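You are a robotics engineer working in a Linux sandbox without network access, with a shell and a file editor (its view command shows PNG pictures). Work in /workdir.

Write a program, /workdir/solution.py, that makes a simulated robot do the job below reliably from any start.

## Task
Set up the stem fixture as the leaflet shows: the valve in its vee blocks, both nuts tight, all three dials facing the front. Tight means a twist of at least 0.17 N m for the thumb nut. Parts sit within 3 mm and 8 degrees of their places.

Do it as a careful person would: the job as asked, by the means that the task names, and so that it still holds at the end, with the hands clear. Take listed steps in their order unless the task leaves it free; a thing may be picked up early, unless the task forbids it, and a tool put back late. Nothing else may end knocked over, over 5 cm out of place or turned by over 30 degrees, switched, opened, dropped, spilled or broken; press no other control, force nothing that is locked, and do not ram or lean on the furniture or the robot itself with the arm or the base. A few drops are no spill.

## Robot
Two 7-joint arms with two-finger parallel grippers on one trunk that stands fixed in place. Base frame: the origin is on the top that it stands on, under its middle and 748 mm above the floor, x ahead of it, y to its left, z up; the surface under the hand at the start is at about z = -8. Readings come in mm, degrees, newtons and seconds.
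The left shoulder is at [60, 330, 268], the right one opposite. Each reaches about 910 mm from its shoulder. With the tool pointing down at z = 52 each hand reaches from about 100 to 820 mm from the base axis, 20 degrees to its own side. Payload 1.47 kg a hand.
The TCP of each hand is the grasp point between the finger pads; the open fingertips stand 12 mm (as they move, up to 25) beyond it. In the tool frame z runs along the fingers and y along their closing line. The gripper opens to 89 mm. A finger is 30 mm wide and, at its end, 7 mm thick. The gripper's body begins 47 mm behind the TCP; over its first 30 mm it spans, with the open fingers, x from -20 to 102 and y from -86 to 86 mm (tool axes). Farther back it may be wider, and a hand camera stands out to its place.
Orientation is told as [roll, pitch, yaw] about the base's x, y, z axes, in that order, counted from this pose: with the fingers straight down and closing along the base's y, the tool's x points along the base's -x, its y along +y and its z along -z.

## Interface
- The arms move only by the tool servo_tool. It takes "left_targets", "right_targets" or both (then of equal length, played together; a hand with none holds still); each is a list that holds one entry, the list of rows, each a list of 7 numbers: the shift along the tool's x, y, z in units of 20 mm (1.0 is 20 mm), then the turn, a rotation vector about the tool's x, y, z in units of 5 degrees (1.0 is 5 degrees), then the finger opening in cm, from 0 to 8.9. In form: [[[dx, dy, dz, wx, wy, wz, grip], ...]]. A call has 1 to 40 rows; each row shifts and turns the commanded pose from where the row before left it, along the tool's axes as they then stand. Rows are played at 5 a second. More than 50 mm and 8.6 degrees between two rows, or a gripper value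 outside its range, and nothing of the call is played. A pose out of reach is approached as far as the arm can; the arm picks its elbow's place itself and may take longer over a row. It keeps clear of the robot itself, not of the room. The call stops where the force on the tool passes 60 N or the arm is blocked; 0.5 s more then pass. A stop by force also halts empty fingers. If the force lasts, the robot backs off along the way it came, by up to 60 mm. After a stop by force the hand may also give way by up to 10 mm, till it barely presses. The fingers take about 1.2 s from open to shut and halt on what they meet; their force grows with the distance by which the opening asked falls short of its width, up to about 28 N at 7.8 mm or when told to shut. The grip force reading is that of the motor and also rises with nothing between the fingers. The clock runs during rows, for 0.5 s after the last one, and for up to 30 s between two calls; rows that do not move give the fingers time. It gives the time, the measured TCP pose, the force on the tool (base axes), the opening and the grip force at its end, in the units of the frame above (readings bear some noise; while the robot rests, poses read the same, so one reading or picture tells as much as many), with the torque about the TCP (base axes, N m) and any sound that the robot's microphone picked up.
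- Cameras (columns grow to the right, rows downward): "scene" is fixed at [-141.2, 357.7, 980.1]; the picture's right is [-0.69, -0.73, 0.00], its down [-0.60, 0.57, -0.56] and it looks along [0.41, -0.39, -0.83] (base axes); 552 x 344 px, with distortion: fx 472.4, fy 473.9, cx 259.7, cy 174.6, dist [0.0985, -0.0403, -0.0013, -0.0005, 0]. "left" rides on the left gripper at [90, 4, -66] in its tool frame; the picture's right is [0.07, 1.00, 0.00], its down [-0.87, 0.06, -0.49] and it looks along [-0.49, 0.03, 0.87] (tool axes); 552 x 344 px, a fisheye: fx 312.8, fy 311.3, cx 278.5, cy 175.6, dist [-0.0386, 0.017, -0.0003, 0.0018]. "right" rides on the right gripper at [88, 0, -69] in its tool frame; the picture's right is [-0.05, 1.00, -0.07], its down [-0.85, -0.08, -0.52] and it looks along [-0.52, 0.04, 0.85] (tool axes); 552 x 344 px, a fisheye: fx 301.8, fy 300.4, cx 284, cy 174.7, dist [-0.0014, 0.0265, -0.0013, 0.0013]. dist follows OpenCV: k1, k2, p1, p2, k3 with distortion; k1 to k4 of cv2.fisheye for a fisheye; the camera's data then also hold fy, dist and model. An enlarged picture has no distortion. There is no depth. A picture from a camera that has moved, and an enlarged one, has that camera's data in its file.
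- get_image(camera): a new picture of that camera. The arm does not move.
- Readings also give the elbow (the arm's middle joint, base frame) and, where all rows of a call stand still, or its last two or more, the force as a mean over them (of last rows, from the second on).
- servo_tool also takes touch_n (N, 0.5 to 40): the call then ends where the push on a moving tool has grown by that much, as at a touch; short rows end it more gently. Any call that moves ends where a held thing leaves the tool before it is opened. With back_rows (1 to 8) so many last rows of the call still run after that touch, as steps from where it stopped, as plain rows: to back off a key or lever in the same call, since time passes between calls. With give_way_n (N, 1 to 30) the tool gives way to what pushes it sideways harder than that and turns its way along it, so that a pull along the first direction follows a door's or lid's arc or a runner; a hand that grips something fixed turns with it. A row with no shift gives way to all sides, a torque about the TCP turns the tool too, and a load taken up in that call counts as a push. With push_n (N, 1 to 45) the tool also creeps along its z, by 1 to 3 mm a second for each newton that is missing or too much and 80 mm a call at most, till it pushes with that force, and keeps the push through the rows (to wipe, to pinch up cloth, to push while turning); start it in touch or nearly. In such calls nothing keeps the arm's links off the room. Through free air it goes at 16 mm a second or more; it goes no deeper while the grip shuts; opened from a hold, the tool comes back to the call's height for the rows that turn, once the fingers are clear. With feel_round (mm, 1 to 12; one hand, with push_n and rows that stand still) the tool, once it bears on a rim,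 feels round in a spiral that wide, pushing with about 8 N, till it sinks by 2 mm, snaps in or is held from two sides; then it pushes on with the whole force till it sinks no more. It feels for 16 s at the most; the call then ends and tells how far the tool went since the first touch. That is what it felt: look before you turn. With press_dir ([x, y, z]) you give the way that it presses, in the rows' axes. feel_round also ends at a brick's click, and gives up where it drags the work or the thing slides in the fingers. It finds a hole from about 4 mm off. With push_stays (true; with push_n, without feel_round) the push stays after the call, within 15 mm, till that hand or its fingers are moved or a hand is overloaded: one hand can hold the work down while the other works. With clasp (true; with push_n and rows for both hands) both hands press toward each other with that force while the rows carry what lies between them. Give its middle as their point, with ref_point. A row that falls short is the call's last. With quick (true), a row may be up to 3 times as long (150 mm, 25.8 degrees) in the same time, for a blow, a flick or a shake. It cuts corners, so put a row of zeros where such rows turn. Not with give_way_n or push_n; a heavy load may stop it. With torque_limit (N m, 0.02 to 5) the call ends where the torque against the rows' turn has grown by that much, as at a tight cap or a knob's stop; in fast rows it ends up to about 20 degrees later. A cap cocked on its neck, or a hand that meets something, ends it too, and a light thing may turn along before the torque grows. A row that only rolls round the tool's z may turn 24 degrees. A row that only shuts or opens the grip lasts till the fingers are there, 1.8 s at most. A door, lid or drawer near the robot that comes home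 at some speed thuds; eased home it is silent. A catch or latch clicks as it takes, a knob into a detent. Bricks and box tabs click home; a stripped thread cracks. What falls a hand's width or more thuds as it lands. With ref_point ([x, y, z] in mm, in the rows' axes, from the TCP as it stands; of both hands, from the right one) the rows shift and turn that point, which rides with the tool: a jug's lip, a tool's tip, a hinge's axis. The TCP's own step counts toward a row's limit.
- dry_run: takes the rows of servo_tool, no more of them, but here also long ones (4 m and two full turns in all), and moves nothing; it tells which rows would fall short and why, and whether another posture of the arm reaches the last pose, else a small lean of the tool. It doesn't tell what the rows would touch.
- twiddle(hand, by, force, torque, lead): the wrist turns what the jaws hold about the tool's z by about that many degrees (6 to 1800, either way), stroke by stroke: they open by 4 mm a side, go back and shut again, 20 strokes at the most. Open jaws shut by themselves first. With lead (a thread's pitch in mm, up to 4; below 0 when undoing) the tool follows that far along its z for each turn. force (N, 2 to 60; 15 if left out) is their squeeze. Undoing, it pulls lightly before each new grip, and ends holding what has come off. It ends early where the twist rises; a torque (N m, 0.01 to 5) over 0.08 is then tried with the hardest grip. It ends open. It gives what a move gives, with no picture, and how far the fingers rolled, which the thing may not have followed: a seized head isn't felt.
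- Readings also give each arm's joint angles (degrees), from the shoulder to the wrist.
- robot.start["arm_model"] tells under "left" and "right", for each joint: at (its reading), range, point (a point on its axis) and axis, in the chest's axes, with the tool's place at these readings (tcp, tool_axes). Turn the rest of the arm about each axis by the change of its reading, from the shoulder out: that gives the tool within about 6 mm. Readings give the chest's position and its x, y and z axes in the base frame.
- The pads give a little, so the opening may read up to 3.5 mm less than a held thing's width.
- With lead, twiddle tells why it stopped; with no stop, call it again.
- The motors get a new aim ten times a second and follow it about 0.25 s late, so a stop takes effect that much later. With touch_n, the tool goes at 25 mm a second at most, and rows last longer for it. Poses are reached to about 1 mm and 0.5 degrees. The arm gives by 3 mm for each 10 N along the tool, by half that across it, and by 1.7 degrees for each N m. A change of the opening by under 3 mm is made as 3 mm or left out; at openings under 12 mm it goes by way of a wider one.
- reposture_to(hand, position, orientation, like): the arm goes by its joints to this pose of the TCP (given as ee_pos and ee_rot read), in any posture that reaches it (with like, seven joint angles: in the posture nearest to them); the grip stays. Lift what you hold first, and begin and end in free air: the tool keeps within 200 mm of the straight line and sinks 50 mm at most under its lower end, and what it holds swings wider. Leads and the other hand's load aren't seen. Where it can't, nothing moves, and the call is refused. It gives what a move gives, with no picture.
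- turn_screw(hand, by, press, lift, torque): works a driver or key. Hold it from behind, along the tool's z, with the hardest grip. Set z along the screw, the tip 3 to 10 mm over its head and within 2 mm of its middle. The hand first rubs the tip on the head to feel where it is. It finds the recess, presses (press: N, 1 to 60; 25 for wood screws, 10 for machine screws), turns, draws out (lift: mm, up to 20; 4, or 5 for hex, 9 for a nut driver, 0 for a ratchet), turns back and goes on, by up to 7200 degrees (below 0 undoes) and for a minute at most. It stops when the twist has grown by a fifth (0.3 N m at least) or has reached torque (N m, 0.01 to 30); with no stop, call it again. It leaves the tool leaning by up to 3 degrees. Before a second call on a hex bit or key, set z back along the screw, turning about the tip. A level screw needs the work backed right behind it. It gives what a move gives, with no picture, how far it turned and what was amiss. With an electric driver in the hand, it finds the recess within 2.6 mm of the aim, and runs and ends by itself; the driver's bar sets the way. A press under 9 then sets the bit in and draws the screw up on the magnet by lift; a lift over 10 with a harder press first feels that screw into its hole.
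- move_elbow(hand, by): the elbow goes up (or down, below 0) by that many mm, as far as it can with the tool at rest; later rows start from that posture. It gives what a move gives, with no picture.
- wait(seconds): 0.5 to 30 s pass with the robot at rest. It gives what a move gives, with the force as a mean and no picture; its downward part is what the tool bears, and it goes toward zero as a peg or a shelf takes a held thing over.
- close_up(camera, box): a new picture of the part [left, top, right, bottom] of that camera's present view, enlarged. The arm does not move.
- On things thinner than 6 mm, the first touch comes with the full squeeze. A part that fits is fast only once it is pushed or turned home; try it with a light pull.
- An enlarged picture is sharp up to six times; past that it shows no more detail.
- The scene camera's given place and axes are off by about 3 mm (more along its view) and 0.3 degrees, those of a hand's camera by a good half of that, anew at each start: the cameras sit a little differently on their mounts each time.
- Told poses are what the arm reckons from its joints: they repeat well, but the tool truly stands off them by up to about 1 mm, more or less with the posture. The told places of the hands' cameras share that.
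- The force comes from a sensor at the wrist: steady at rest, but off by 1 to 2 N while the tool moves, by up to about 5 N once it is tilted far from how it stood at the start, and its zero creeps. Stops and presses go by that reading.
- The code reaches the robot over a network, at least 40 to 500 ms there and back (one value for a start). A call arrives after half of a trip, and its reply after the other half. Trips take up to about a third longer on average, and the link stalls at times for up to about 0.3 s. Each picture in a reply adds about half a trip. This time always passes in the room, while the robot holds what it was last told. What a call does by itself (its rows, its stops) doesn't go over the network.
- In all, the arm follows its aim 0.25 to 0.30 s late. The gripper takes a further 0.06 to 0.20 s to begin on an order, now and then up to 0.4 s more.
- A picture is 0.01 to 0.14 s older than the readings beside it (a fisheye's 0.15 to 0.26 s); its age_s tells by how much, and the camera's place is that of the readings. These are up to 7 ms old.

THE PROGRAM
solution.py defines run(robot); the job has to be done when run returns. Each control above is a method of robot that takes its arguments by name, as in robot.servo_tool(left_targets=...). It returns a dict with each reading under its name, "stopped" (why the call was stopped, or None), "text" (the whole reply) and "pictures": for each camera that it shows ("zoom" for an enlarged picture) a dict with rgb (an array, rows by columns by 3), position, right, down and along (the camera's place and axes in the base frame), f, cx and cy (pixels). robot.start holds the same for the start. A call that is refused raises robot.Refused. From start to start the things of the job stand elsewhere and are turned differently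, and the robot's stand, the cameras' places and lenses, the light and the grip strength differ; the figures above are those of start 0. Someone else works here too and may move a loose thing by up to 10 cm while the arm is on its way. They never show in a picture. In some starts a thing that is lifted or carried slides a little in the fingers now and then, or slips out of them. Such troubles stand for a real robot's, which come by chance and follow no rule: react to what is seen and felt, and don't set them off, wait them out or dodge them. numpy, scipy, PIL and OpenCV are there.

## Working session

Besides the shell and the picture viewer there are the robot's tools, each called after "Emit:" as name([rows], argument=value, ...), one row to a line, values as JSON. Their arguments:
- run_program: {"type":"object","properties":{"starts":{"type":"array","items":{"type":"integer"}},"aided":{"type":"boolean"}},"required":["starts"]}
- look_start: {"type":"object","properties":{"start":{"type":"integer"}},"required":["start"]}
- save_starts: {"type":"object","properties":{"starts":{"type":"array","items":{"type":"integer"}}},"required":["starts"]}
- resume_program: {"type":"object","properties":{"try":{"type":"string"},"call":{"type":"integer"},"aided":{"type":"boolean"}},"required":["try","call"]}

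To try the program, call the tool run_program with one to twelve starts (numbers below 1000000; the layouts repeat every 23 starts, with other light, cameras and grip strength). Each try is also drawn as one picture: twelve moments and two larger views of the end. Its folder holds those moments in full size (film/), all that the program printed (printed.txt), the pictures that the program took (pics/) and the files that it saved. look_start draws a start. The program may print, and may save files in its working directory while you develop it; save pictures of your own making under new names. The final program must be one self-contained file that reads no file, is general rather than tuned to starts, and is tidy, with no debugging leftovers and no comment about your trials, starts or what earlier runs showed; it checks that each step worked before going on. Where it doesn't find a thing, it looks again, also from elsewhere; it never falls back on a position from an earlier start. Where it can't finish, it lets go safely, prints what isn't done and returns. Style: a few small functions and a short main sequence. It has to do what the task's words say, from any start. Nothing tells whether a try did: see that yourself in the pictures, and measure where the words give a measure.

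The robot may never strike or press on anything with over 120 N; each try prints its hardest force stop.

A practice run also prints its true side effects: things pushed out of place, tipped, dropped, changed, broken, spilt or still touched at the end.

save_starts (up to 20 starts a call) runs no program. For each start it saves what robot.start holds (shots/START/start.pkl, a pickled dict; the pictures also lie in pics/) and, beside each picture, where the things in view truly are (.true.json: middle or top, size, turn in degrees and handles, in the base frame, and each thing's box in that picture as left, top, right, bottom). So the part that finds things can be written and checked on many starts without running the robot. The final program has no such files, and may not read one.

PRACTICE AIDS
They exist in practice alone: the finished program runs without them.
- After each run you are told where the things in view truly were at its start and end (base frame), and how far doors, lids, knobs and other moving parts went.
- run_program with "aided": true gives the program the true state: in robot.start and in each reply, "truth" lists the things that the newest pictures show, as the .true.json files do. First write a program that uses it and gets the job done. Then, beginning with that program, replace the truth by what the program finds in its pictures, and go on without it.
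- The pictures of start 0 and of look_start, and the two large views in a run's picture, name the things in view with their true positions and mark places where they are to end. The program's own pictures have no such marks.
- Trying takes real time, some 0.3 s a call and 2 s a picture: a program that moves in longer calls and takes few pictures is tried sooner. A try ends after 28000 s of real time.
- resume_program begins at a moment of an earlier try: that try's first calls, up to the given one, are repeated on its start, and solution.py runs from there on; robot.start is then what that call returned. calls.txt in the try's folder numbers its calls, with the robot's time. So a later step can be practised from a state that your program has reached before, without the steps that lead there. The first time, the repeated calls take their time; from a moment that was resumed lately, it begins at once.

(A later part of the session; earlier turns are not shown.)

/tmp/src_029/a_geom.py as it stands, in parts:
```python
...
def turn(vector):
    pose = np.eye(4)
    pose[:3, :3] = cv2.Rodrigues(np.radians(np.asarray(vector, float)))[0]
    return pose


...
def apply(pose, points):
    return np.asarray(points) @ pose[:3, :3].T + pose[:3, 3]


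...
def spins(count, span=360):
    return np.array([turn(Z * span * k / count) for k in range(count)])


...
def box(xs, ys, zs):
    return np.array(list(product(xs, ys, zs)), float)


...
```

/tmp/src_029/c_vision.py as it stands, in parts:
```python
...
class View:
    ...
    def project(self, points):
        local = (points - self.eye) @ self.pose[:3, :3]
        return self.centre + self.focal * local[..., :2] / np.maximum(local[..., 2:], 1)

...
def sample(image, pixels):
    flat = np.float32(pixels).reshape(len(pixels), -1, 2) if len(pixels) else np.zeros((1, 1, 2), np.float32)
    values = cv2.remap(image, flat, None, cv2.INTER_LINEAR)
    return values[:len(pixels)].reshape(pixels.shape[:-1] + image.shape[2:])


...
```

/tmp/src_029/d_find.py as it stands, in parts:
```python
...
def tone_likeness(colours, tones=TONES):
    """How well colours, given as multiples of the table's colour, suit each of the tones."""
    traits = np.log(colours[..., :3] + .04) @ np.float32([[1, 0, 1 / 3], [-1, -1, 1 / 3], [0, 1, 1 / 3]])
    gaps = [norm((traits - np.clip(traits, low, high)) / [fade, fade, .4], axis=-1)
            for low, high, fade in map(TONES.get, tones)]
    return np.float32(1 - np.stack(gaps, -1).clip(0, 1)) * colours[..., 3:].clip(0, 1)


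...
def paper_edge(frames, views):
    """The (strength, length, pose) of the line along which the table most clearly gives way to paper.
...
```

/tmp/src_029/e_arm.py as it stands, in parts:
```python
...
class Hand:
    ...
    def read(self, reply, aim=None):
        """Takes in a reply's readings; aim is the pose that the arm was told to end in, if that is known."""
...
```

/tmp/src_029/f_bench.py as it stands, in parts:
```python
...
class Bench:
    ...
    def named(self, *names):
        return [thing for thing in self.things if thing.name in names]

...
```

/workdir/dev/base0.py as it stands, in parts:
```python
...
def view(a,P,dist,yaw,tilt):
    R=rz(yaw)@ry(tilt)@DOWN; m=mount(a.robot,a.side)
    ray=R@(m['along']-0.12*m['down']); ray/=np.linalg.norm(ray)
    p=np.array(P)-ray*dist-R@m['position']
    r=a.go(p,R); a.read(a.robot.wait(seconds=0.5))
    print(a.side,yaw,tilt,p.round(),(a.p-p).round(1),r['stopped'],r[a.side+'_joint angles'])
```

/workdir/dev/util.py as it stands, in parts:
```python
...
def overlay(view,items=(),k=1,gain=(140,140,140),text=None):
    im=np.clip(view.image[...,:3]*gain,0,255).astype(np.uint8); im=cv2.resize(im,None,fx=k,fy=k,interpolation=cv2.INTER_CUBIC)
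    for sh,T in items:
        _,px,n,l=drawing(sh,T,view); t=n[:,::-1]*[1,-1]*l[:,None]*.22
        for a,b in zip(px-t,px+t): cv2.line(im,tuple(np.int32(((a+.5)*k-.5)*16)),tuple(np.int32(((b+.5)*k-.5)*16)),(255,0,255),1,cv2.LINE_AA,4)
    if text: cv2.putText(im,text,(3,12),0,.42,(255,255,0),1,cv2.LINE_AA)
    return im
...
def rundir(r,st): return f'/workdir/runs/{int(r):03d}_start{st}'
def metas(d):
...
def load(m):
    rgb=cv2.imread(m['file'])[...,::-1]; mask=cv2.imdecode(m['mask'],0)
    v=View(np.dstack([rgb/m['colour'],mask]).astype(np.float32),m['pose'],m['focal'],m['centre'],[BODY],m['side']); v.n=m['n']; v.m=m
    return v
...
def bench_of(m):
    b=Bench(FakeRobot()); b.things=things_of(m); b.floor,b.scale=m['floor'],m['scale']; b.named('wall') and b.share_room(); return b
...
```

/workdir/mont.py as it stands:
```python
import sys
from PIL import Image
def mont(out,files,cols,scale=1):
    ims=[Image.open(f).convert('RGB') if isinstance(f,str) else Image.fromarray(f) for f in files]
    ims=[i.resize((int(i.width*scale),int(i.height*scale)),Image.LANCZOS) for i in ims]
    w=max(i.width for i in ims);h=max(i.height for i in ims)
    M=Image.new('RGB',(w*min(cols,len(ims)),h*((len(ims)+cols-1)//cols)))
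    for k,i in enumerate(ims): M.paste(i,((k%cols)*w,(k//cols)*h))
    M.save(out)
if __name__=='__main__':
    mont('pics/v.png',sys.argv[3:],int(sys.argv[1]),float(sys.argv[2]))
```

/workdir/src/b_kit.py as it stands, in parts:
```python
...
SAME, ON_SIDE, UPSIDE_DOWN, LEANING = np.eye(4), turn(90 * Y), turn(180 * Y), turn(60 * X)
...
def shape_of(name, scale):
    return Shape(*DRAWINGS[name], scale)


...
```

```bash
cd /workdir && cat > /tmp/t243c.py <<'E'
exec(open('/workdir/dev/util.py').read())
ms=metas(rundir(33,243)); b=bench_of(ms[-1]); L=b.named('leaflet')[0]; L.shape=shape_of('leaflet',1.0875)
ims=[]
for n in (0,1,2,3):
    v=load(ms[n]); print(v.image.shape); im=overlay(v,[(L.shape,L.pose)],gain=(110,130,115),text=str(n)); k=700/im.shape[1]; ims.append(cv2.resize(im,None,fx=k,fy=k,interpolation=cv2.INTER_AREA))
mont('pics/v.png',ims,2,1)
E
python3 /tmp/t243c.py; cat src/g_survey.py
```

```text
(552, 552, 4)
(552, 552, 4)
(552, 552, 4)
(552, 552, 4)
# ---------------------------------------------------------------- getting to know the bench

SURE, GOOD, LIKELY, DOUBTFUL = .62, .5, .42, .3


def find_plate(bench):
    """Looks down with both hands, from farther forward if need be; gives the pictures that show the plate."""
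    shape, relief = shape_of('plate', 1.02), Relief(bench.things, 200)
    for ahead, lean in ((380, 16), (480, 24), (320, 5)):
        views = []
        for hand in sorted(bench.hands, key=lambda h: h.outward * h.pose[1, 3]):
            lookout = shift(ahead, 210 * hand.outward, 420) @ turn(90 * hand.outward * Z) @ DOWN @ turn(lean * Y)
            with suppress(Mishap):
                bench.travel(hand, lookout, relief)
        for hand in bench.hands:
            views.append(bench.picture(hand, apply(hand.pose, [-60, 0, 400]), 400))
        score, pose = find_large(shape, [p for view in views for p in tone_spots(shape, view, bench.floor)], views)
        if score > .3:
            bench.things.append(Thing('plate', shape, pose, True))
            return views
    raise Mishap('the plate is not to be seen')


def find_leaflet(bench, views):
    """Notes the leaflet beside the plate, and the wall behind it, as things to keep clear of."""
    frames = np.vstack([bench.plate.pose @ side @ turn(-24 * Z) @ spins(65, 48.75) for side in spins(2)])
    _, length, pose = paper_edge(frames, views)
    if length < 120:
        raise Mishap('the leaflet is not to be seen')
    leaflet = Thing('large leaflet', shape_of('leaflet', max(1.3, 2.4 - length / 400)), pose, True)
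    bench.things += [leaflet, Thing('wall', shape_of('wall', 1.), pose, True)]
    bench.share_room()
    for x in (-200, 200):
        with suppress(Mishap):
            views = views + [bench.look(apply(pose, [x, 0, 0]), 240, 480, unit(Z - .4 * pose[:3, 1]))]
    _, length, leaflet.pose = paper_edge(frames, views)
    leaflet.name, leaflet.shape = 'leaflet', shape_of('leaflet', max(length, 800 - length) / 400)
    bench.named('wall')[0].pose = leaflet.pose
    bench.share_room()


def pictures_round_plate(bench, hand):
    """Pictures from low over the plate, with the hand turned another way for each."""
    relief, views = bench.relief(), []
    for x, roll in ((-80, 90), (80, 90), (0, 0), (0, -90)):
        spot = apply(bench.plate.pose, [x, 0, PLATE_TOP])
        heading = bearing(spot - hand.shoulder) - roll * hand.outward + 180
        with suppress(Mishap):
            bench.make_room(hand)
            if bench.travel(hand, shift(*spot + 115 * Z) @ turn(heading * Z) @ DOWN, relief):
                views.append(bench.picture(hand, spot + 25 * hand.pose[:3, 0], 115))
    return views


def fit_plate(pose, scale, views, hands, reaches):
    """Fits the plate's pose and size and each camera's error together; gives (match, pose, scale, errors)."""
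    shape, sides = shape_of('plate', scale), [hand.side for hand in hands]

    def pose_in(x, view):
        error, offset = np.split(x[5:].reshape(2, 9)[sides.index(view.side)], [6])
        placed = shift(*offset) @ pose @ nudge([*x[:3], 0, 0, x[3]]) @ grown(x[4])
        return view.pose @ inv(nudge(error)) @ inv(view.pose) @ placed

    x = adjust(shape, pose_in, [6, 6, 6, 2, .03] + 2 * [1.5, 1.5, 2, .15, .15, .15, .7, .7, .01], views, reaches)
    score = np.mean([match(shape, pose_in(x, view), [view]) for view in views])
    return score, pose @ nudge([*x[:3], 0, 0, x[3]]), round(scale * (1 + x[4]), 3), x[5:].reshape(2, 9)


def measure_plate(bench):
    """Settles which side is the plate's front, the size of the kit, the table's height and the cameras' errors."""
    views = [view for hand in bench.hands for view in pictures_round_plate(bench, hand)]
    if not views:
        raise Mishap('the plate is out of reach')
    coarse = [view.halved() for view in views]
    _, pose, scale, _ = best_of(fit_plate(bench.plate.pose, scale, coarse, bench.hands, (8, 6, 4, 3, 2, 2))
                                for scale in (.98, 1.02, 1.06))
    _, pose, bench.scale, errors = best_of(fit_plate(pose @ spin, scale, views, bench.hands, (8, 6, 4, 3, 2, 2))
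                                           for spin in spins(2))
    bench.plate.pose, bench.plate.shape, bench.floor = pose, shape_of('plate', bench.scale), pose[2, 3]
    for hand, error in zip(bench.hands, errors):
        hand.mount_error = nudge(error)


def touch_plate(bench, hand):
    """How much higher than thought a hand feels the plate, or None."""
    spots = bench.plate.pose @ np.array([shift(x, y, PLATE_TOP * bench.scale) for x, y, _ in
                                         box([0, -20, 20, -60, 60, -90, 90], [0, -32, 32], [0])])
    poses = np.vstack([spot @ spins(4) @ DOWN @ shift(0, 0, -fingertip(0)) for spot in spots])
    relief, gap = bench.relief(), None
    pose = poses[(relief.crowding(shift(0, 0, 5) @ poses, hand.skin(0, 0)) + hand.strain(poses)).argmin()]
    bench.make_room(hand)
    if bench.travel(hand, shift(0, 0, 100) @ pose, relief):
        hand.grip(0)
        if hand.move(shift(0, 0, 7) @ pose, touch_n=6) and not hand.rise(-14, 1, touch_n=3):
            hand.settle()
            gap = hand.pose[2, 3] - pose[2, 3]
        hand.rise(100)
    return gap


def settle_heights(bench):
    """Shifts the cameras' places and all known things to agree with the height at which the plate is felt."""
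    gaps = []
    for hand in sorted(bench.hands, key=lambda h: h.parked):
        with suppress(Mishap):
            if (gap := touch_plate(bench, hand)) is not None:
                gaps.append(gap)
                hand.mount_error = inv(hand.mount) @ shift(0, 0, -gap) @ hand.mount @ hand.mount_error
    lift = np.mean(gaps or [0])
    bench.floor += lift
    for thing in bench.named(*SUPPORTS, *COUNTS):
        thing.pose = shift(0, 0, lift) @ thing.pose


def level_at(bench, point):
    """The spot on the table, tray or plate that lies under a point."""
    tops = [apply(thing.pose, thing.shape.solids[0])[:, 2].max() for thing in bench.named(*SUPPORTS)
            if (abs(apply(inv(thing.pose), point)[:2]) < thing.shape.solids[0].max(0)[:2]).all()]
    return np.r_[point[:2], max(tops, default=bench.floor)]


def find_tray(bench, views):
    shape = shape_of('tray', bench.scale)
    points = [point for view in views for point in tone_spots(shape, view, bench.floor)]
    for point in points + list(apply(bench.plate.pose, box([320, -320], [20], [0]))):
        with suppress(Mishap):
            view = bench.look(point, 240, 450)
            score, pose = find_large(shape, tone_spots(shape, view, bench.floor), [view], spreads=ON_LEVEL)
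            if score > .35:
                bench.things.append(Thing('tray', shape, pose, True))
                return


def note_long(bench, hand, view):
    """Adds the bridge and the valve to the known things, if they are new and the view shows them."""
    for name, turns, slack in (('bridge', spins(45, 180), 105), ('valve', spins(60) @ ON_SIDE, 20)):
        shape = shape_of(name, bench.scale)
        for point in tone_spots(shape, view, bench.floor):
            if bench.lacks(name) and in_open(view, [point])[0] and view.shows(np.array([point]))[0]:
                score, pose = find_large(shape, [level_at(bench, point)], [view], turns, slack, freedom(name, turns[0]))
                if score > .25:
                    close = bench.picture(hand, pose[:3, 3], shape.radius + 30)
                    score, pose = best_of(track(shape, start, [close], freedom(name, pose), 25)
                                          for start in look_alikes(name, pose))
                if score > LIKELY and score - bench.doubt(name, pose) > LIKELY - .08:
                    bench.things.append(Thing(name, shape, pose))


def note_small(bench, view, point, least):
    """Adds the small part that a view shows at a point, if it matches well enough; gives the match.

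    A dial's many edges are seldom matched by chance. Among like matches, a usual way to lie is preferred.
    """
    found, view = [(0, 0, None, None)], view.without(bench.things, 1)
    for handy, name in product((True, False), SMALL):
        if best_of(found)[0] < SURE or (handy and name != 'dial'):
            score, pose = find_small(name, shape_of(name, bench.scale), level_at(bench, point), view, handy)
            if score:
                score = score * (1.25 if name == 'dial' else 1) - bench.doubt(name, pose)
                found.append((score - .07 * (not handy), score, pose, name))
    _, score, pose, name = best_of(found)
    if score > least:
        shape, sight = shape_of(name, bench.scale), pose[:3, 3] - view.eye
        gap = apply(pose, shape.corners)[:, 2].min() - level_at(bench, pose[:3, 3])[2]
        bench.things.append(Thing(name, shape, shift(*-gap * sight / sight[2]) @ pose))
    return score


def inspect(bench, point, tried):
    """Looks at the bench about a point, enlarges all that is not known, and goes up to what stays doubtful."""
    hand = bench.aim(point, 430)
    view, doubtful = bench.picture(hand, point, 240), []
    note_long(bench, hand, view)
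    for _ in range(16):
        spots = [spot for spot in busy_spots(view.without(bench.things, 3), bench.floor)
                 if in_work_area(bench, spot, 100) and all(norm(spot - old) > 14 for old in tried)]
        if not spots:
            break
        tried.append(spots[0])
        if DOUBTFUL < note_small(bench, bench.picture(hand, spots[0], 72), spots[0], GOOD) <= GOOD:
            doubtful.append(spots[0])
    for spot in doubtful:
        with suppress(Mishap):
            note_small(bench, bench.look(spot, 72, 250), spot, LIKELY)
    return view


def in_work_area(bench, points, margin):
    return (abs(apply(inv(bench.plate.pose), points)[..., :2]) < [520 + margin, 260 + margin]).all(-1) & (points[..., 0] > 0)


def search(bench, names, near):
    """Looks over the bench, beginning near a point, till all things of these names are known."""
    for margin in (0, 100):
        spots = box(range(20, 1000, 40), range(-900, 901, 40), [bench.floor])
        spots = spots[in_work_area(bench, spots, margin)]
        for thing in bench.named('robot', 'leaflet', 'wall'):
            spots = spots[thing.shape.outside(apply(inv(thing.pose), spots + 20 * Z)) > 0]
        point, tried = near, []
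        while len(spots) and any(map(bench.lacks, names)):
            with suppress(Mishap):
                view = inspect(bench, point, tried)
                spots = spots[~(view.shows(spots) & in_open(view, spots))]
            spots = spots[norm(spots - point, axis=1) > 70]
            if len(spots):
                worth = (norm(spots - spots[:, None], axis=2) < 190) @ np.exp(-norm(spots - point, axis=1) / 500)
                point = spots[worth.argmax()]


def find_again(bench, name):
    """Looks for what has just been lost, and from new places for a part of that name if none is at hand."""
    while bench.lost:
        part = bench.lost.pop()
        search(bench, [part.name], level_at(bench, part.middle))
    if not bench.loose(name):
        search(bench, [name], level_at(bench, bench.plate.middle + bench.random.uniform(-120, 120, 3)))
```

View /workdir/pics/v.png

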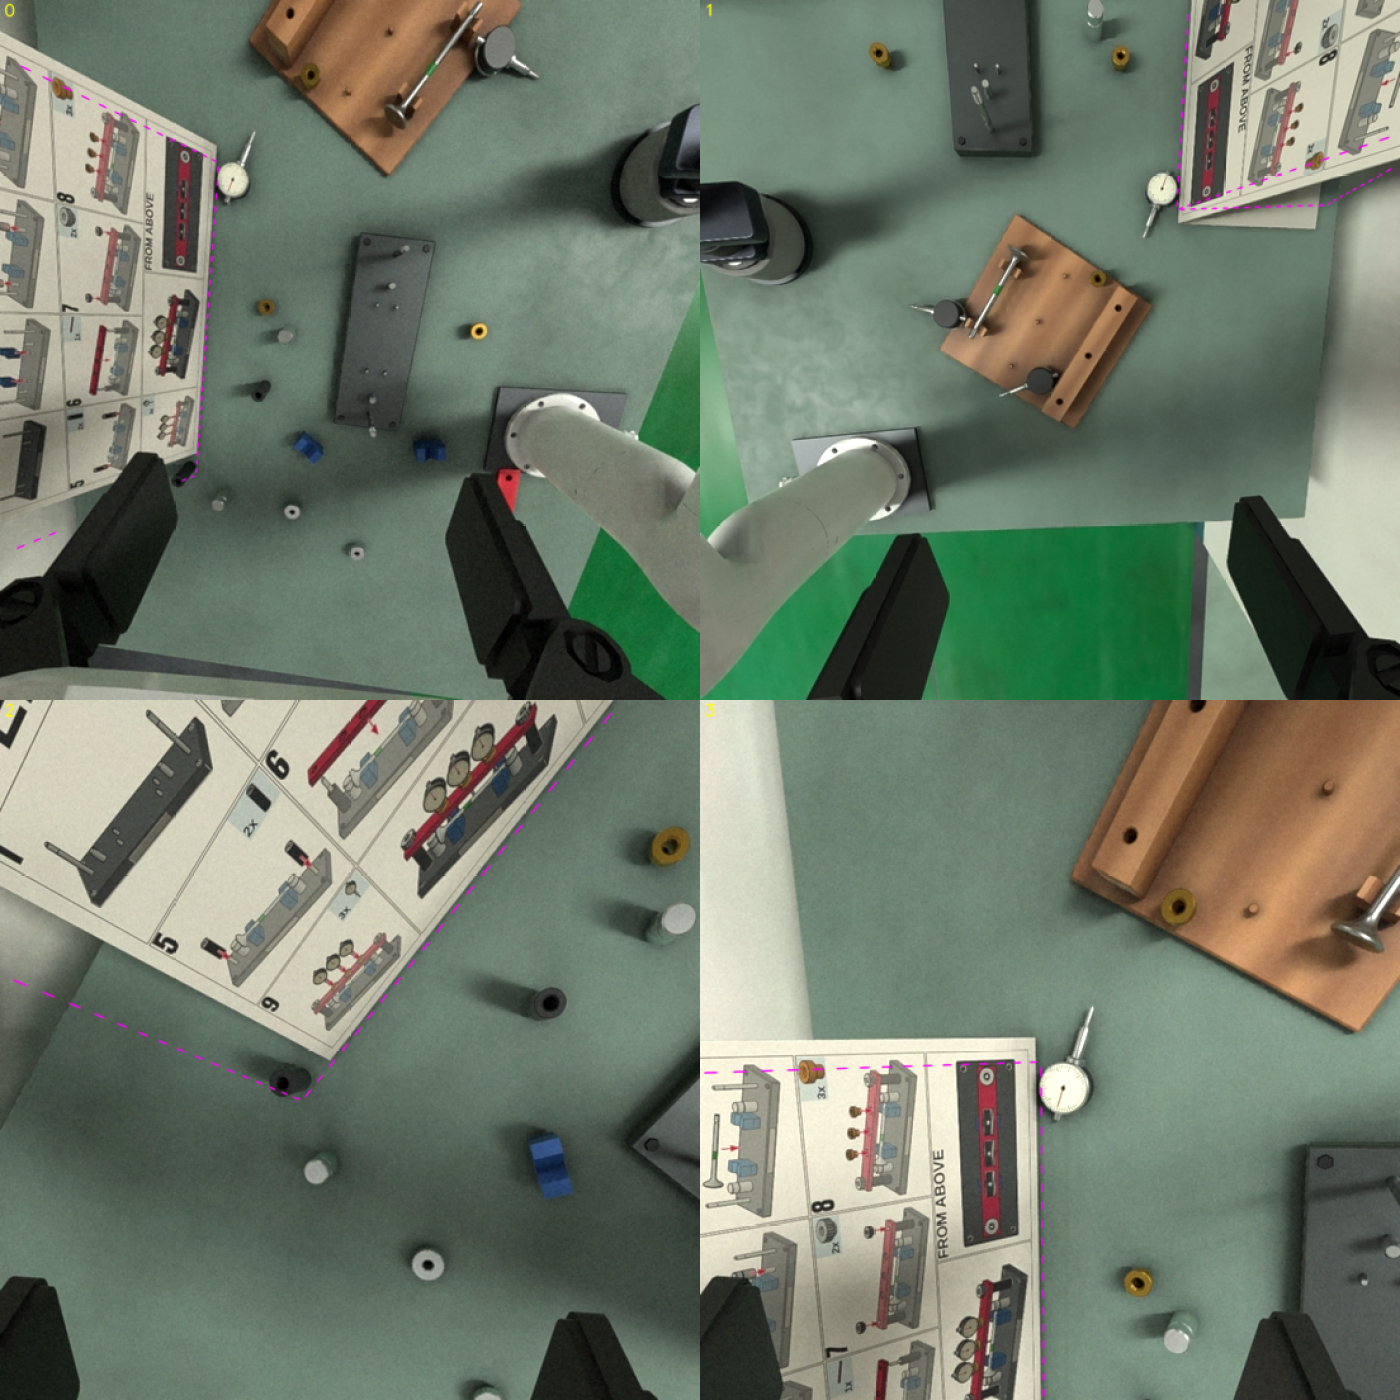

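```bash
cd /workdir && cat src/c_vision.py && sed -n 1,60p src/b_kit.py && grep -n "def tone_likeness" -B3 -A22 src/d_find.py; ls runs | wc -l; ls runs/*/views.pkl | wc -l
```

```text
# ---------------------------------------------------------------- pictures

FAINT_EDGE = .02


class View:
    """A picture without distortion, its camera's pose, and the things that may hide others in it.

    The picture's fourth channel is 0 where nothing can be seen, 2 where all is accounted for, and else 1.
    """

    def __init__(self, image, pose, focal, centre, screens=(), side=None):
        self.image, self.pose, self.focal, self.centre = image, pose, focal, np.array(centre)
        self.screens, self.side = list(screens), side
        self.eye = pose[:3, 3]

    def project(self, points):
        local = (points - self.eye) @ self.pose[:3, :3]
        return self.centre + self.focal * local[..., :2] / np.maximum(local[..., 2:], 1)

    def ray(self, pixel):
        return unit(self.pose[:3, :3] @ np.r_[(pixel - self.centre) / self.focal, 1])

    def at_height(self, pixel, height):
        ray = self.ray(pixel)
        return self.eye + ray * (height - self.eye[2]) / min(ray[2], -.05)

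    def shows(self, points, border=3):
        pixels = self.project(points)
        shown = ((pixels > border) & (pixels < np.array(self.image.shape[1::-1]) - 1 - border)).all(1)
        shown &= sample(self.image, pixels)[:, 3] > .99
        for screen in self.screens:
            shown &= ~hidden(screen, points, self.eye)
        return shown

    def crop(self, point, radius, size, level=False):
        """The picture of a ball, size pixels across, if the camera were aimed at it or (level) straight down."""
        pose = moved_to(swing(self.pose[:3, 2], -Z if level else point - self.eye) @ self.pose, self.eye)
        local = apply(inv(pose), point)
        focal, centre = size / 2 * local[2] / radius, (size - 1) / 2 - size / 2 * local[:2] / radius
        old, new = (np.array([[f, 0, c[0]], [0, f, c[1]], [0, 0, 1]])
                    for f, c in ((self.focal, self.centre), (focal, centre)))
        warp = new @ pose[:3, :3].T @ self.pose[:3, :3] @ inv(old)
        smooth = cv2.GaussianBlur(self.image, (0, 0), max(.3, .45 * self.focal / focal))
        return View(cv2.warpPerspective(smooth, warp, (size, size)), pose, focal, centre, self.screens, self.side)

    def without(self, things, margin):
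        """This view with the things, or just the edges of those that others can lie on, marked as accounted for."""
        flat = [t for t in things if t.name in (*SUPPORTS, 'foot')]
        solids = [apply(t.pose, solid) for t in things if t not in flat and t.name != 'wall' for solid in t.shape.solids]
        known, image = covered(self, solids, self.image.shape[:2], margin), self.image.copy()
        for thing in flat:
            _, pixels, normals, lengths = drawing(thing.shape, thing.pose, self)
            along, per_mm = normals[:, ::-1] * [.5, -.5] * lengths[:, None], self.focal / norm(thing.middle - self.eye)
            strokes = list(np.int32(np.stack([pixels - along, pixels + along], 1)))
            cv2.polylines(known, strokes, False, 1, int(2 * margin * per_mm) + 1)
        image[..., 3] *= 1 + known
        return View(image, self.pose, self.focal, self.centre, self.screens, self.side)

    def halved(self):
        return View(cv2.pyrDown(self.image), self.pose, self.focal / 2, self.centre / 2, self.screens, self.side)

    @cached_property
    def slopes(self):
        """Edge strength as a vector at twice the angle of the edge's normal."""
        logs = cv2.GaussianBlur(np.log(self.image[..., :3] + .15), (0, 0), .6)
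        dx, dy = (cv2.Scharr(logs, -1, *d) / 32 for d in ((1, 0), (0, 1)))
        field = np.dstack([(dx * dx - dy * dy).mean(2), 2 * (dx * dy).mean(2)])
        field *= cv2.dilate(abs(self.image[..., 3] - 1), np.ones((5, 5)))[..., None] < .02
        return field / np.sqrt(norm(field, axis=2, keepdims=True) + 1e-12)


def sample(image, pixels):
    flat = np.float32(pixels).reshape(len(pixels), -1, 2) if len(pixels) else np.zeros((1, 1, 2), np.float32)
    values = cv2.remap(image, flat, None, cv2.INTER_LINEAR)
    return values[:len(pixels)].reshape(pixels.shape[:-1] + image.shape[2:])


def covered(view, solids, size, margin):
    """The pixels that convex solids cover, widened by a margin in mm."""
    mask = np.zeros(size, np.uint8)
    for corners in solids:
        outline = cv2.convexHull(np.clip(view.project(corners), -3e4, 3e4).astype(np.int32))
        cv2.fillConvexPoly(mask, outline, 1)
        cv2.polylines(mask, [outline], True, 1, int(2 * margin * view.focal / norm(corners.mean(0) - view.eye)) + 1)
    return mask


def drawing(shape, pose, view):
    """Where a shape's edges fall in a view: (own points, pixels, unit normals, lengths in pixels)."""
    points, tangents = shape.outline(apply(inv(pose), view.eye))
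    shown = view.shows(apply(pose, points))
    points, tangents = points[shown], tangents[shown]
    pixels = view.project(apply(pose, points))
    along = view.project(apply(pose, points + tangents)) - pixels
    return points, pixels, unit(along)[:, ::-1] * [1, -1], norm(along, axis=1)


def doubled(normals):
    return np.c_[normals[:, 0] ** 2 - normals[:, 1] ** 2, 2 * normals.prod(1)]


def nearest_edges(view, pixels, normals, reach):
    """For each drawn point: the offset along its normal to a like edge in the picture, and its clearness."""
    steps = np.arange(-reach - 1, reach + 2.)
    slopes = sample(view.slopes, pixels[:, None] + steps[:, None] * normals[:, None])
    strength = np.maximum(np.einsum('nkd,nd->nk', slopes, doubled(normals)), 0)
    before, here, after = strength[:, :-2], strength[:, 1:-1], strength[:, 2:]
    clear = here ** 2 / (here ** 2 + FAINT_EDGE ** 2) * (here / (norm(slopes[:, 1:-1], axis=2) + 1e-9)) ** 3
    clear *= (here >= before) & (here >= after)
    offsets = steps[1:-1] + np.clip((after - before) / (4 * here - 2 * before - 2 * after + 1e-9), -.5, .5)
    best = np.arange(len(pixels)), (clear * here ** .25 * np.exp(-(offsets / reach) ** 2)).argmax(1)
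    return offsets[best], clear[best]


def adjust(shape, pose_in, spreads, views, reaches):
    """Finds the numbers x (about 0, with these spreads) that lay the edges of pose_in(x, view) on the views."""
    x, spreads = np.zeros(len(spreads)), np.array(spreads, float)
    for reach in reaches:
        rows, gaps, weights = [], [], []
        for view in views:
            points, pixels, normals, lengths = drawing(shape, pose_in(x * spreads, view), view)
            offsets, clear = nearest_edges(view, pixels, normals, reach)
            varied = [view.project(apply(pose_in((x + d) * spreads, view), points)) for d in .01 * np.eye(len(x))]
            rows.append(((varied - pixels) * normals).sum(2).T / .01)
            gaps.append(offsets)
            weights.append(clear * np.minimum(lengths, 4) / (2 * reach ** 2))
        rows, gaps, weights, step = np.vstack(rows), np.hstack(gaps), np.hstack(weights), 0 * x
        for softness in (1, .5, .3, .3):
            weighted = rows.T * weights / (1 + ((gaps - rows @ step) / (softness * reach)) ** 2) ** 2
            step = np.linalg.solve(weighted @ rows + np.eye(len(x)), weighted @ gaps - x)
        x = x + step
    return x * spreads


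# ---------------------------------------------------------------- the kit, at scale 1
# The plate's x runs to the right and its y to the back as seen from the front, the side with the label.
# A dial's z runs up its stem and it faces along its -y. The valve's head lies along its z.

PLATE_TOP, PIN_TOP, STOP_PIN_TOP, STUD_TOP = 19., 29.7, 42.3, 97.3
STUDS, STOP_PINS, VEE_PINS, GAUGE_HOLES = (-105., 105.), (-78.9, 67.7), (-43., 43.), (0., -43., 43.)
BRIDGE_TOP = PLATE_TOP + 49.7 + 11.4
SAME, ON_SIDE, UPSIDE_DOWN, LEANING = np.eye(4), turn(90 * Y), turn(180 * Y), turn(60 * X)


def ring(radius, height, pose=SAME):
    return lathe([(radius, height)], pose)


def pin(x, y, radius, top, chamfer):
    return 'steel', lathe([(radius, PLATE_TOP), (radius, top - chamfer), (radius - chamfer, top)], shift(x, y, 0), 16)


def rod(*profile):
    return 'steel', lathe(profile, sides=16)


def vee_half(side):
    section = (0, -15.8), (19.6, -15.8), (19.6, 15.8), (9.1, 15.8), (0, 6.8)
    return 'blue', np.array([(x, side * y, z) for x in (-9.4, 9.4) for y, z in section])


DRAWINGS = {
    'plate': ([('iron', np.vstack([box([-126.6, 126.6], [-47, 47], [5.5, 17.1]),
                                   box([-124.7, 124.7], [-45.1, 45.1], [PLATE_TOP])]))]
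              + [pin(x, 0, 3.7, STUD_TOP, .9) for x in STUDS] + [pin(x, 0, 3.7, STOP_PIN_TOP, .6) for x in STOP_PINS]
              + [pin(x, y, 2.25, PIN_TOP, .6) for x in VEE_PINS for y in (-12.15, 12.15)]
              + [('dark', lathe([(4.4, 0), (4.4, 22)], shift(x, y, 0), 12))
                 for x in (-116.4, 116.4) for y in (-36.6, 36.6)],
              [np.array([[-42, -47, 6.5], [42, -47, 6.5], [42, -47, 15], [-42, -47, 15]])]),
    'tray': ([('wood', box([-102.5, 102.5], [-106, 106], [0, 7.5])), ('wood', box([-94, 94], [53, 79.7], [7.5, 47]))]
             + [('wood', lathe([(2.8, 7.5), (2.8, 15)], shift(x, -13.5, 0), 12)) for x in (-70.3, 0, 70.3)]
             + [('wood', np.array([(x + dx, -74.2 + side * y, z) for dx in (-5, 5)
                                   for y, z in ((0, 7.5), (13, 7.5), (13, 33), (9.5, 33), (0, 23.5))]))
                for x in (-40, 46) for side in (-1, 1)],
             [ring(4.7, 47, shift(x, 66.2, 0)) for x in (-70.3, 0, 70.3)]),
    'leaflet': ([('paper', np.vstack([apply(LEANING, box([-202, 202], [0, 289], [0])), box([-190, 190], [190], [0])]))], []),
    'foot': ([('iron', box([-86.5, 82.5], [-68.5, 68.5], [-8, 0]))], []),
    'hand': ([('dark', lathe([(100, 25), (100, -330)], sides=12))], []),
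    'work': ([('iron', box([-120, 120], [-22, 22], [0, 130])), ('table', box([-1200, 1200], [-1200, 1200], [-40, 0]))], []),
    'wall': ([('paper', box([-1200, 1200], [255, 700], [0, 1500]))], []),
    'vee block': ([vee_half(-1), vee_half(1)], [ring(3.9, 15.8, shift(0, y, 0) @ UPSIDE_DOWN) for y in (-12.15, 12.15)]),
    'end stop': ([('steel', lathe([(9.4, -18.65), (9.4, 17.5), (8.3, 18.65)]))],
                 [ring(9.4, z * side, pose) for z, side, pose in ((5.9, 1, SAME), (7.3, -1, UPSIDE_DOWN))]
                 + [ring(5.3, 18.65, UPSIDE_DOWN)]),
    'valve': ([('green', lathe([(3.1, 1.2), (3.1, 10)], sides=16)), rod((3, -63), (3, 1.2)), rod((3, 10), (3, 49)),
               rod((3, 49), (7.3, 56.2)), ('steel', lathe([(7.3, 56.2), (15.8, 61.2), (15.8, 63)]))],
              [ring(3.1, z * side, pose) for z in (1.2, 10) for side, pose in ((1, SAME), (-1, UPSIDE_DOWN))]),
    'pillar': ([('dark', lathe([(8.8, -24.85), (9.35, -24.35), (9.35, 24.35), (8.8, 24.85)]))],
               [ring(5.4, 24.85, pose) for pose in (SAME, UPSIDE_DOWN)]),
    'bridge': ([('red', box([-118.4, 118.4], [-14.8, 14.8], [-5.7, 5.7]))],
               [ring(5.4 if x in STUDS else 7.8, 5.7, shift(x, 0, 0) @ pose)
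                for x in STUDS + GAUGE_HOLES for pose in (SAME, UPSIDE_DOWN)]),
    'nut': ([('steel', lathe([(12.2, -1.9), (11.65, 7.15)])), ('steel', lathe([(7.8, -7.15), (7.8, -1.9)]))],
            [ring(5.05, 7.15, pose) for pose in (SAME, UPSIDE_DOWN)]),
17-    return np.clip((value - zero) / (one - zero), 0, 1)
18-
19-
20:def tone_likeness(colours, tones=TONES):
21-    """How well colours, given as multiples of the table's colour, suit each of the tones."""
22-    traits = np.log(colours[..., :3] + .04) @ np.float32([[1, 0, 1 / 3], [-1, -1, 1 / 3], [0, 1, 1 / 3]])
23-    gaps = [norm((traits - np.clip(traits, low, high)) / [fade, fade, .4], axis=-1)
24-            for low, high, fade in map(TONES.get, tones)]
25-    return np.float32(1 - np.stack(gaps, -1).clip(0, 1)) * colours[..., 3:].clip(0, 1)
26-
27-
28-def surface_tones(shape, pose, view):
29-    """Pixels on the surface that a view sees of a shape, their tones' numbers and their weights.
30-
31-    Bright metal that mirrors the table counts for little.
32-    """
33-    eye = apply(inv(pose), view.eye)
34-    points, normals, solids = np.split(shape.patches, [3, 6], 1)
35-    solids, sight = solids[:, 0].astype(int), unit(eye - points)
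36-    facing = (sight * normals).sum(1)
37-    mirrors_table = (2 * facing[:, None] * normals - sight) @ pose[2, :3] < 0
38-    weights = facing * np.where(mirrors_table & np.isin(shape.tones, ('steel', 'brass'))[solids], .15, 1)
39-    seen = np.flatnonzero(facing > .2)
40-    seen = seen[~shape.hides(points[seen], eye) & view.shows(apply(pose, points[seen]))]
41-    tones = np.array([list(TONES).index(tone) for tone in shape.tones])[solids[seen]]
42-    return view.project(apply(pose, points[seen])), tones, weights[seen] / (weights[seen].sum() + 1)
149
129
```

```bash
cd /workdir && cat > /tmp/tl.py <<'E'
exec(open('/workdir/dev/util.py').read())
def longest_run(votes):
    total=np.cumsum(votes,0); gain=total-np.minimum.accumulate(total); r=gain.argmax(); return total[:r+1].argmin(), r
seen=set()
for d in sorted(glob.glob('runs/*/views.pkl'),reverse=True):
    d=os.path.dirname(d); st=int(d.split('start')[1].split('_')[0]); r=int(d[5:8])
    if st in seen or r<14: continue
    try:
        ms=metas(d)
        if ms[0]['call']>25 or len(ms)<8: continue
        pl=[T for n,T,f in ms[2]['things'] if n=='plate'][0]
        k=max(i for i,m in enumerate(ms[:6]) if any(n=='large leaflet' for n,_,_ in m['things']))
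        views=[load(m) for m in ms[:k+1]]
    except Exception as e: continue
    seen.add(st)
    frames = np.vstack([pl @ side @ turn(-24 * Z) @ spins(65, 48.75) for side in spins(2)])
    _,length,pose=paper_edge(frames,views)
    xs=np.arange(-400,401,2.)
    pts=apply(pose@LEANING,box(xs,np.arange(8,90,8),[0])).reshape(len(xs),-1,3)
    maps = [np.dstack([tone_likeness(view.image, ['paper', 'table']), view.image[..., 3]]) for view in views]
    paper,table,sn=np.moveaxis([sample(m,v.project(pts)) for m,v in zip(maps,views)],3,0)
    a=xs[list(longest_run(.5-table.max(0).mean(1)-.6*(1-sn.max(0).mean(1))))]+1
    b=xs[list(longest_run(((paper-table).sum(0)/sn.sum(0).clip(1)).mean(1)-.05))]+1
    print(st,st%23,len(views),'old',length,'carve',a,np.ptp(a),'vote',b,np.ptp(b),'scale',ms[-1]['scale'],flush=True)
E
python3 /tmp/tl.py | sort -k2,2n
```

```text
23 0 4 old 405.0 carve [-201.  201.] 402.0 vote [-203.  201.] 404.0 scale 0.998
46 0 4 old 405.0 carve [-203.  203.] 406.0 vote [-203.  203.] 406.0 scale 0.999
1 1 4 old 455.0 carve [-227.  229.] 456.0 vote [-227.  227.] 454.0 scale 0.997
24 1 4 old 460.0 carve [-225.  231.] 456.0 vote [-225.  231.] 456.0 scale 0.999
47 1 4 old 465.0 carve [-227.  229.] 456.0 vote [-227.  231.] 458.0 scale 0.998
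2 2 4 old 410.0 carve [-203.  205.] 408.0 vote [-205.  205.] 410.0 scale 1.049
25 2 4 old 415.0 carve [-203.  207.] 410.0 vote [-205.  207.] 412.0 scale 1.05
48 2 4 old 420.0 carve [-201.  209.] 410.0 vote [-205.  209.] 414.0 scale 1.05
26 3 4 old 390.0 carve [-195.  193.] 388.0 vote [-195.  193.] 388.0 scale 0.997
3 3 4 old 405.0 carve [-195.  199.] 394.0 vote [-195.  199.] 394.0 scale 0.997
49 3 4 old 395.0 carve [-197.  195.] 392.0 vote [-197.  195.] 392.0 scale 0.998
27 4 4 old 455.0 carve [-223.  223.] 446.0 vote [-223.  223.] 446.0 scale 1.001
4 4 4 old 445.0 carve [-221.  221.] 442.0 vote [-221.  221.] 442.0 scale 1.002
50 4 4 old 450.0 carve [-221.  221.] 442.0 vote [-221.  221.] 442.0 scale 1.0
28 5 4 old 450.0 carve [-217.  223.] 440.0 vote [-217.  225.] 442.0 scale 0.992
5 5 4 old 450.0 carve [-221.  223.] 444.0 vote [-221.  223.] 444.0 scale 0.993
51 5 4 old 445.0 carve [-221.  223.] 444.0 vote [-221.  223.] 444.0 scale 0.994
29 6 4 old 460.0 carve [-225.  227.] 452.0 vote [-227.  227.] 454.0 scale 0.987
52 6 4 old 460.0 carve [-229.  231.] 460.0 vote [-229.  229.] 458.0 scale 0.987
6 6 4 old 460.0 carve [-229.  223.] 452.0 vote [-229.  227.] 456.0 scale 0.987
30 7 4 old 455.0 carve [-225.  231.] 456.0 vote [-225.  227.] 452.0 scale 1.055
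53 7 4 old 470.0 carve [-231.  233.] 464.0 vote [-231.  225.] 456.0 scale 1.044
7 7 4 old 460.0 carve [-223.  229.] 452.0 vote [-229.  229.] 458.0 scale 1.056
31 8 4 old 420.0 carve [-207.  209.] 416.0 vote [-207.  209.] 416.0 scale 1.028
54 8 4 old 415.0 carve [-207.  207.] 414.0 vote [-207.  207.] 414.0 scale 1.028
8 8 4 old 425.0 carve [-203.  213.] 416.0 vote [-209.  213.] 422.0 scale 1.027
32 9 4 old 415.0 carve [-199.  205.] 404.0 vote [-199.  207.] 406.0 scale 1.051
55 9 4 old 420.0 carve [-197.  203.] 400.0 vote [-201.  203.] 404.0 scale 1.049
10 10 4 old 455.0 carve [-223.  221.] 444.0 vote [-223.  221.] 444.0 scale 1.026
33 10 4 old 445.0 carve [-221.  219.] 440.0 vote [-221.  219.] 440.0 scale 1.026
56 10 4 old 445.0 carve [-219.  221.] 440.0 vote [-221.  221.] 442.0 scale 1.027
11 11 4 old 435.0 carve [-219.  203.] 422.0 vote [-219.  205.] 424.0 scale 0.986
172 11 4 old 435.0 carve [-213.  207.] 420.0 vote [-213.  209.] 422.0 scale 0.987
195 11 4 old 445.0 carve [-223.  203.] 426.0 vote [-223.  203.] 426.0 scale 0.985
241 11 4 old 445.0 carve [-223.  205.] 428.0 vote [-221.  205.] 426.0 scale 0.988
264 11 4 old 435.0 carve [-217.  205.] 422.0 vote [-219.  205.] 424.0 scale 0.987
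34 11 4 old 440.0 carve [-221.  203.] 424.0 vote [-221.  203.] 424.0 scale 0.987
356 11 4 old 425.0 carve [-209.  209.] 418.0 vote [-209.  209.] 418.0 scale 0.987
379 11 4 old 430.0 carve [-213.  209.] 422.0 vote [-213.  209.] 422.0 scale 0.985
402 11 4 old 425.0 carve [-213.  207.] 420.0 vote [-213.  209.] 422.0 scale 0.989
448 11 4 old 425.0 carve [-213.  207.] 420.0 vote [-213.  209.] 422.0 scale 0.988
517 11 4 old 425.0 carve [-213.  207.] 420.0 vote [-213.  207.] 420.0 scale 0.987
57 11 4 old 425.0 carve [-211.  209.] 420.0 vote [-213.  209.] 422.0 scale 0.986
80 11 4 old 435.0 carve [-217.  207.] 424.0 vote [-217.  209.] 426.0 scale 0.987
12 12 4 old 460.0 carve [-221.  225.] 446.0 vote [-227.  227.] 454.0 scale 0.995
242 12 4 old 460.0 carve [-223.  225.] 448.0 vote [-231.  223.] 454.0 scale 0.995
35 12 4 old 460.0 carve [-223.  225.] 448.0 vote [-229.  225.] 454.0 scale 0.994
58 12 4 old 455.0 carve [-227.  219.] 446.0 vote [-229.  221.] 450.0 scale 0.995
13 13 4 old 425.0 carve [-209.  211.] 420.0 vote [-209.  211.] 420.0 scale 1.013
243 13 4 old 365.0 carve [-181.  237.] 418.0 vote [-181.  237.] 418.0 scale 1.01
36 13 4 old 425.0 carve [-209.  211.] 420.0 vote [-209.  211.] 420.0 scale 1.011
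59 13 4 old 425.0 carve [-209.  211.] 420.0 vote [-209.  215.] 424.0 scale 1.014
14 14 4 old 445.0 carve [-217.  221.] 438.0 vote [-217.  223.] 440.0 scale 1.009
244 14 4 old 430.0 carve [-215.  213.] 428.0 vote [-215.  215.] 430.0 scale 1.01
37 14 4 old 435.0 carve [-211.  219.] 430.0 vote [-213.  219.] 432.0 scale 1.009
60 14 4 old 440.0 carve [-213.  217.] 430.0 vote [-213.  219.] 432.0 scale 1.01
15 15 4 old 430.0 carve [-203.  207.] 410.0 vote [-205.  211.] 416.0 scale 0.991
245 15 4 old 420.0 carve [-207.  207.] 414.0 vote [-207.  209.] 416.0 scale 0.992
38 15 4 old 420.0 carve [-207.  207.] 414.0 vote [-207.  209.] 416.0 scale 0.992
61 15 4 old 425.0 carve [-205.  209.] 414.0 vote [-205.  211.] 416.0 scale 0.992
16 16 4 old 405.0 carve [-199.  223.] 422.0 vote [-199.  225.] 424.0 scale 1.065
39 16 4 old 425.0 carve [-207.  215.] 422.0 vote [-207.  215.] 422.0 scale 1.064
62 16 4 old 420.0 carve [-207.  217.] 424.0 vote [-207.  217.] 424.0 scale 1.062
17 17 4 old 460.0 carve [-225.  227.] 452.0 vote [-227.  227.] 454.0 scale 1.007
40 17 4 old 455.0 carve [-227.  225.] 452.0 vote [-227.  225.] 452.0 scale 1.007
63 17 4 old 450.0 carve [-225.  225.] 450.0 vote [-225.  225.] 450.0 scale 1.008
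18 18 4 old 445.0 carve [-209.  219.] 428.0 vote [-213.  219.] 432.0 scale 0.991
41 18 4 old 445.0 carve [-207.  221.] 428.0 vote [-211.  221.] 432.0 scale 0.994
64 18 4 old 440.0 carve [-215.  217.] 432.0 vote [-217.  217.] 434.0 scale 0.993
19 19 4 old 450.0 carve [-205.  223.] 428.0 vote [-205.  223.] 428.0 scale 1.052
42 19 4 old 430.0 carve [-213.  213.] 426.0 vote [-215.  215.] 430.0 scale 1.05
65 19 4 old 445.0 carve [-211.  219.] 430.0 vote [-211.  219.] 430.0 scale 1.05
20 20 4 old 430.0 carve [-211.  215.] 426.0 vote [-211.  215.] 426.0 scale 1.023
43 20 4 old 435.0 carve [-213.  215.] 428.0 vote [-213.  217.] 430.0 scale 1.022
66 20 4 old 435.0 carve [-213.  215.] 428.0 vote [-213.  215.] 428.0 scale 1.023
21 21 4 old 410.0 carve [-201.  201.] 402.0 vote [-203.  201.] 404.0 scale 1.025
44 21 4 old 410.0 carve [-203.  203.] 406.0 vote [-203.  203.] 406.0 scale 1.024
67 21 4 old 410.0 carve [-201.  203.] 404.0 vote [-205.  203.] 408.0 scale 1.022
22 22 4 old 450.0 carve [-213.  225.] 438.0 vote [-215.  225.] 440.0 scale 1.002
45 22 4 old 455.0 carve [-215.  223.] 438.0 vote [-217.  223.] 440.0 scale 1.002
68 22 4 old 445.0 carve [-217.  219.] 436.0 vote [-221.  219.] 440.0 scale 1.002
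```

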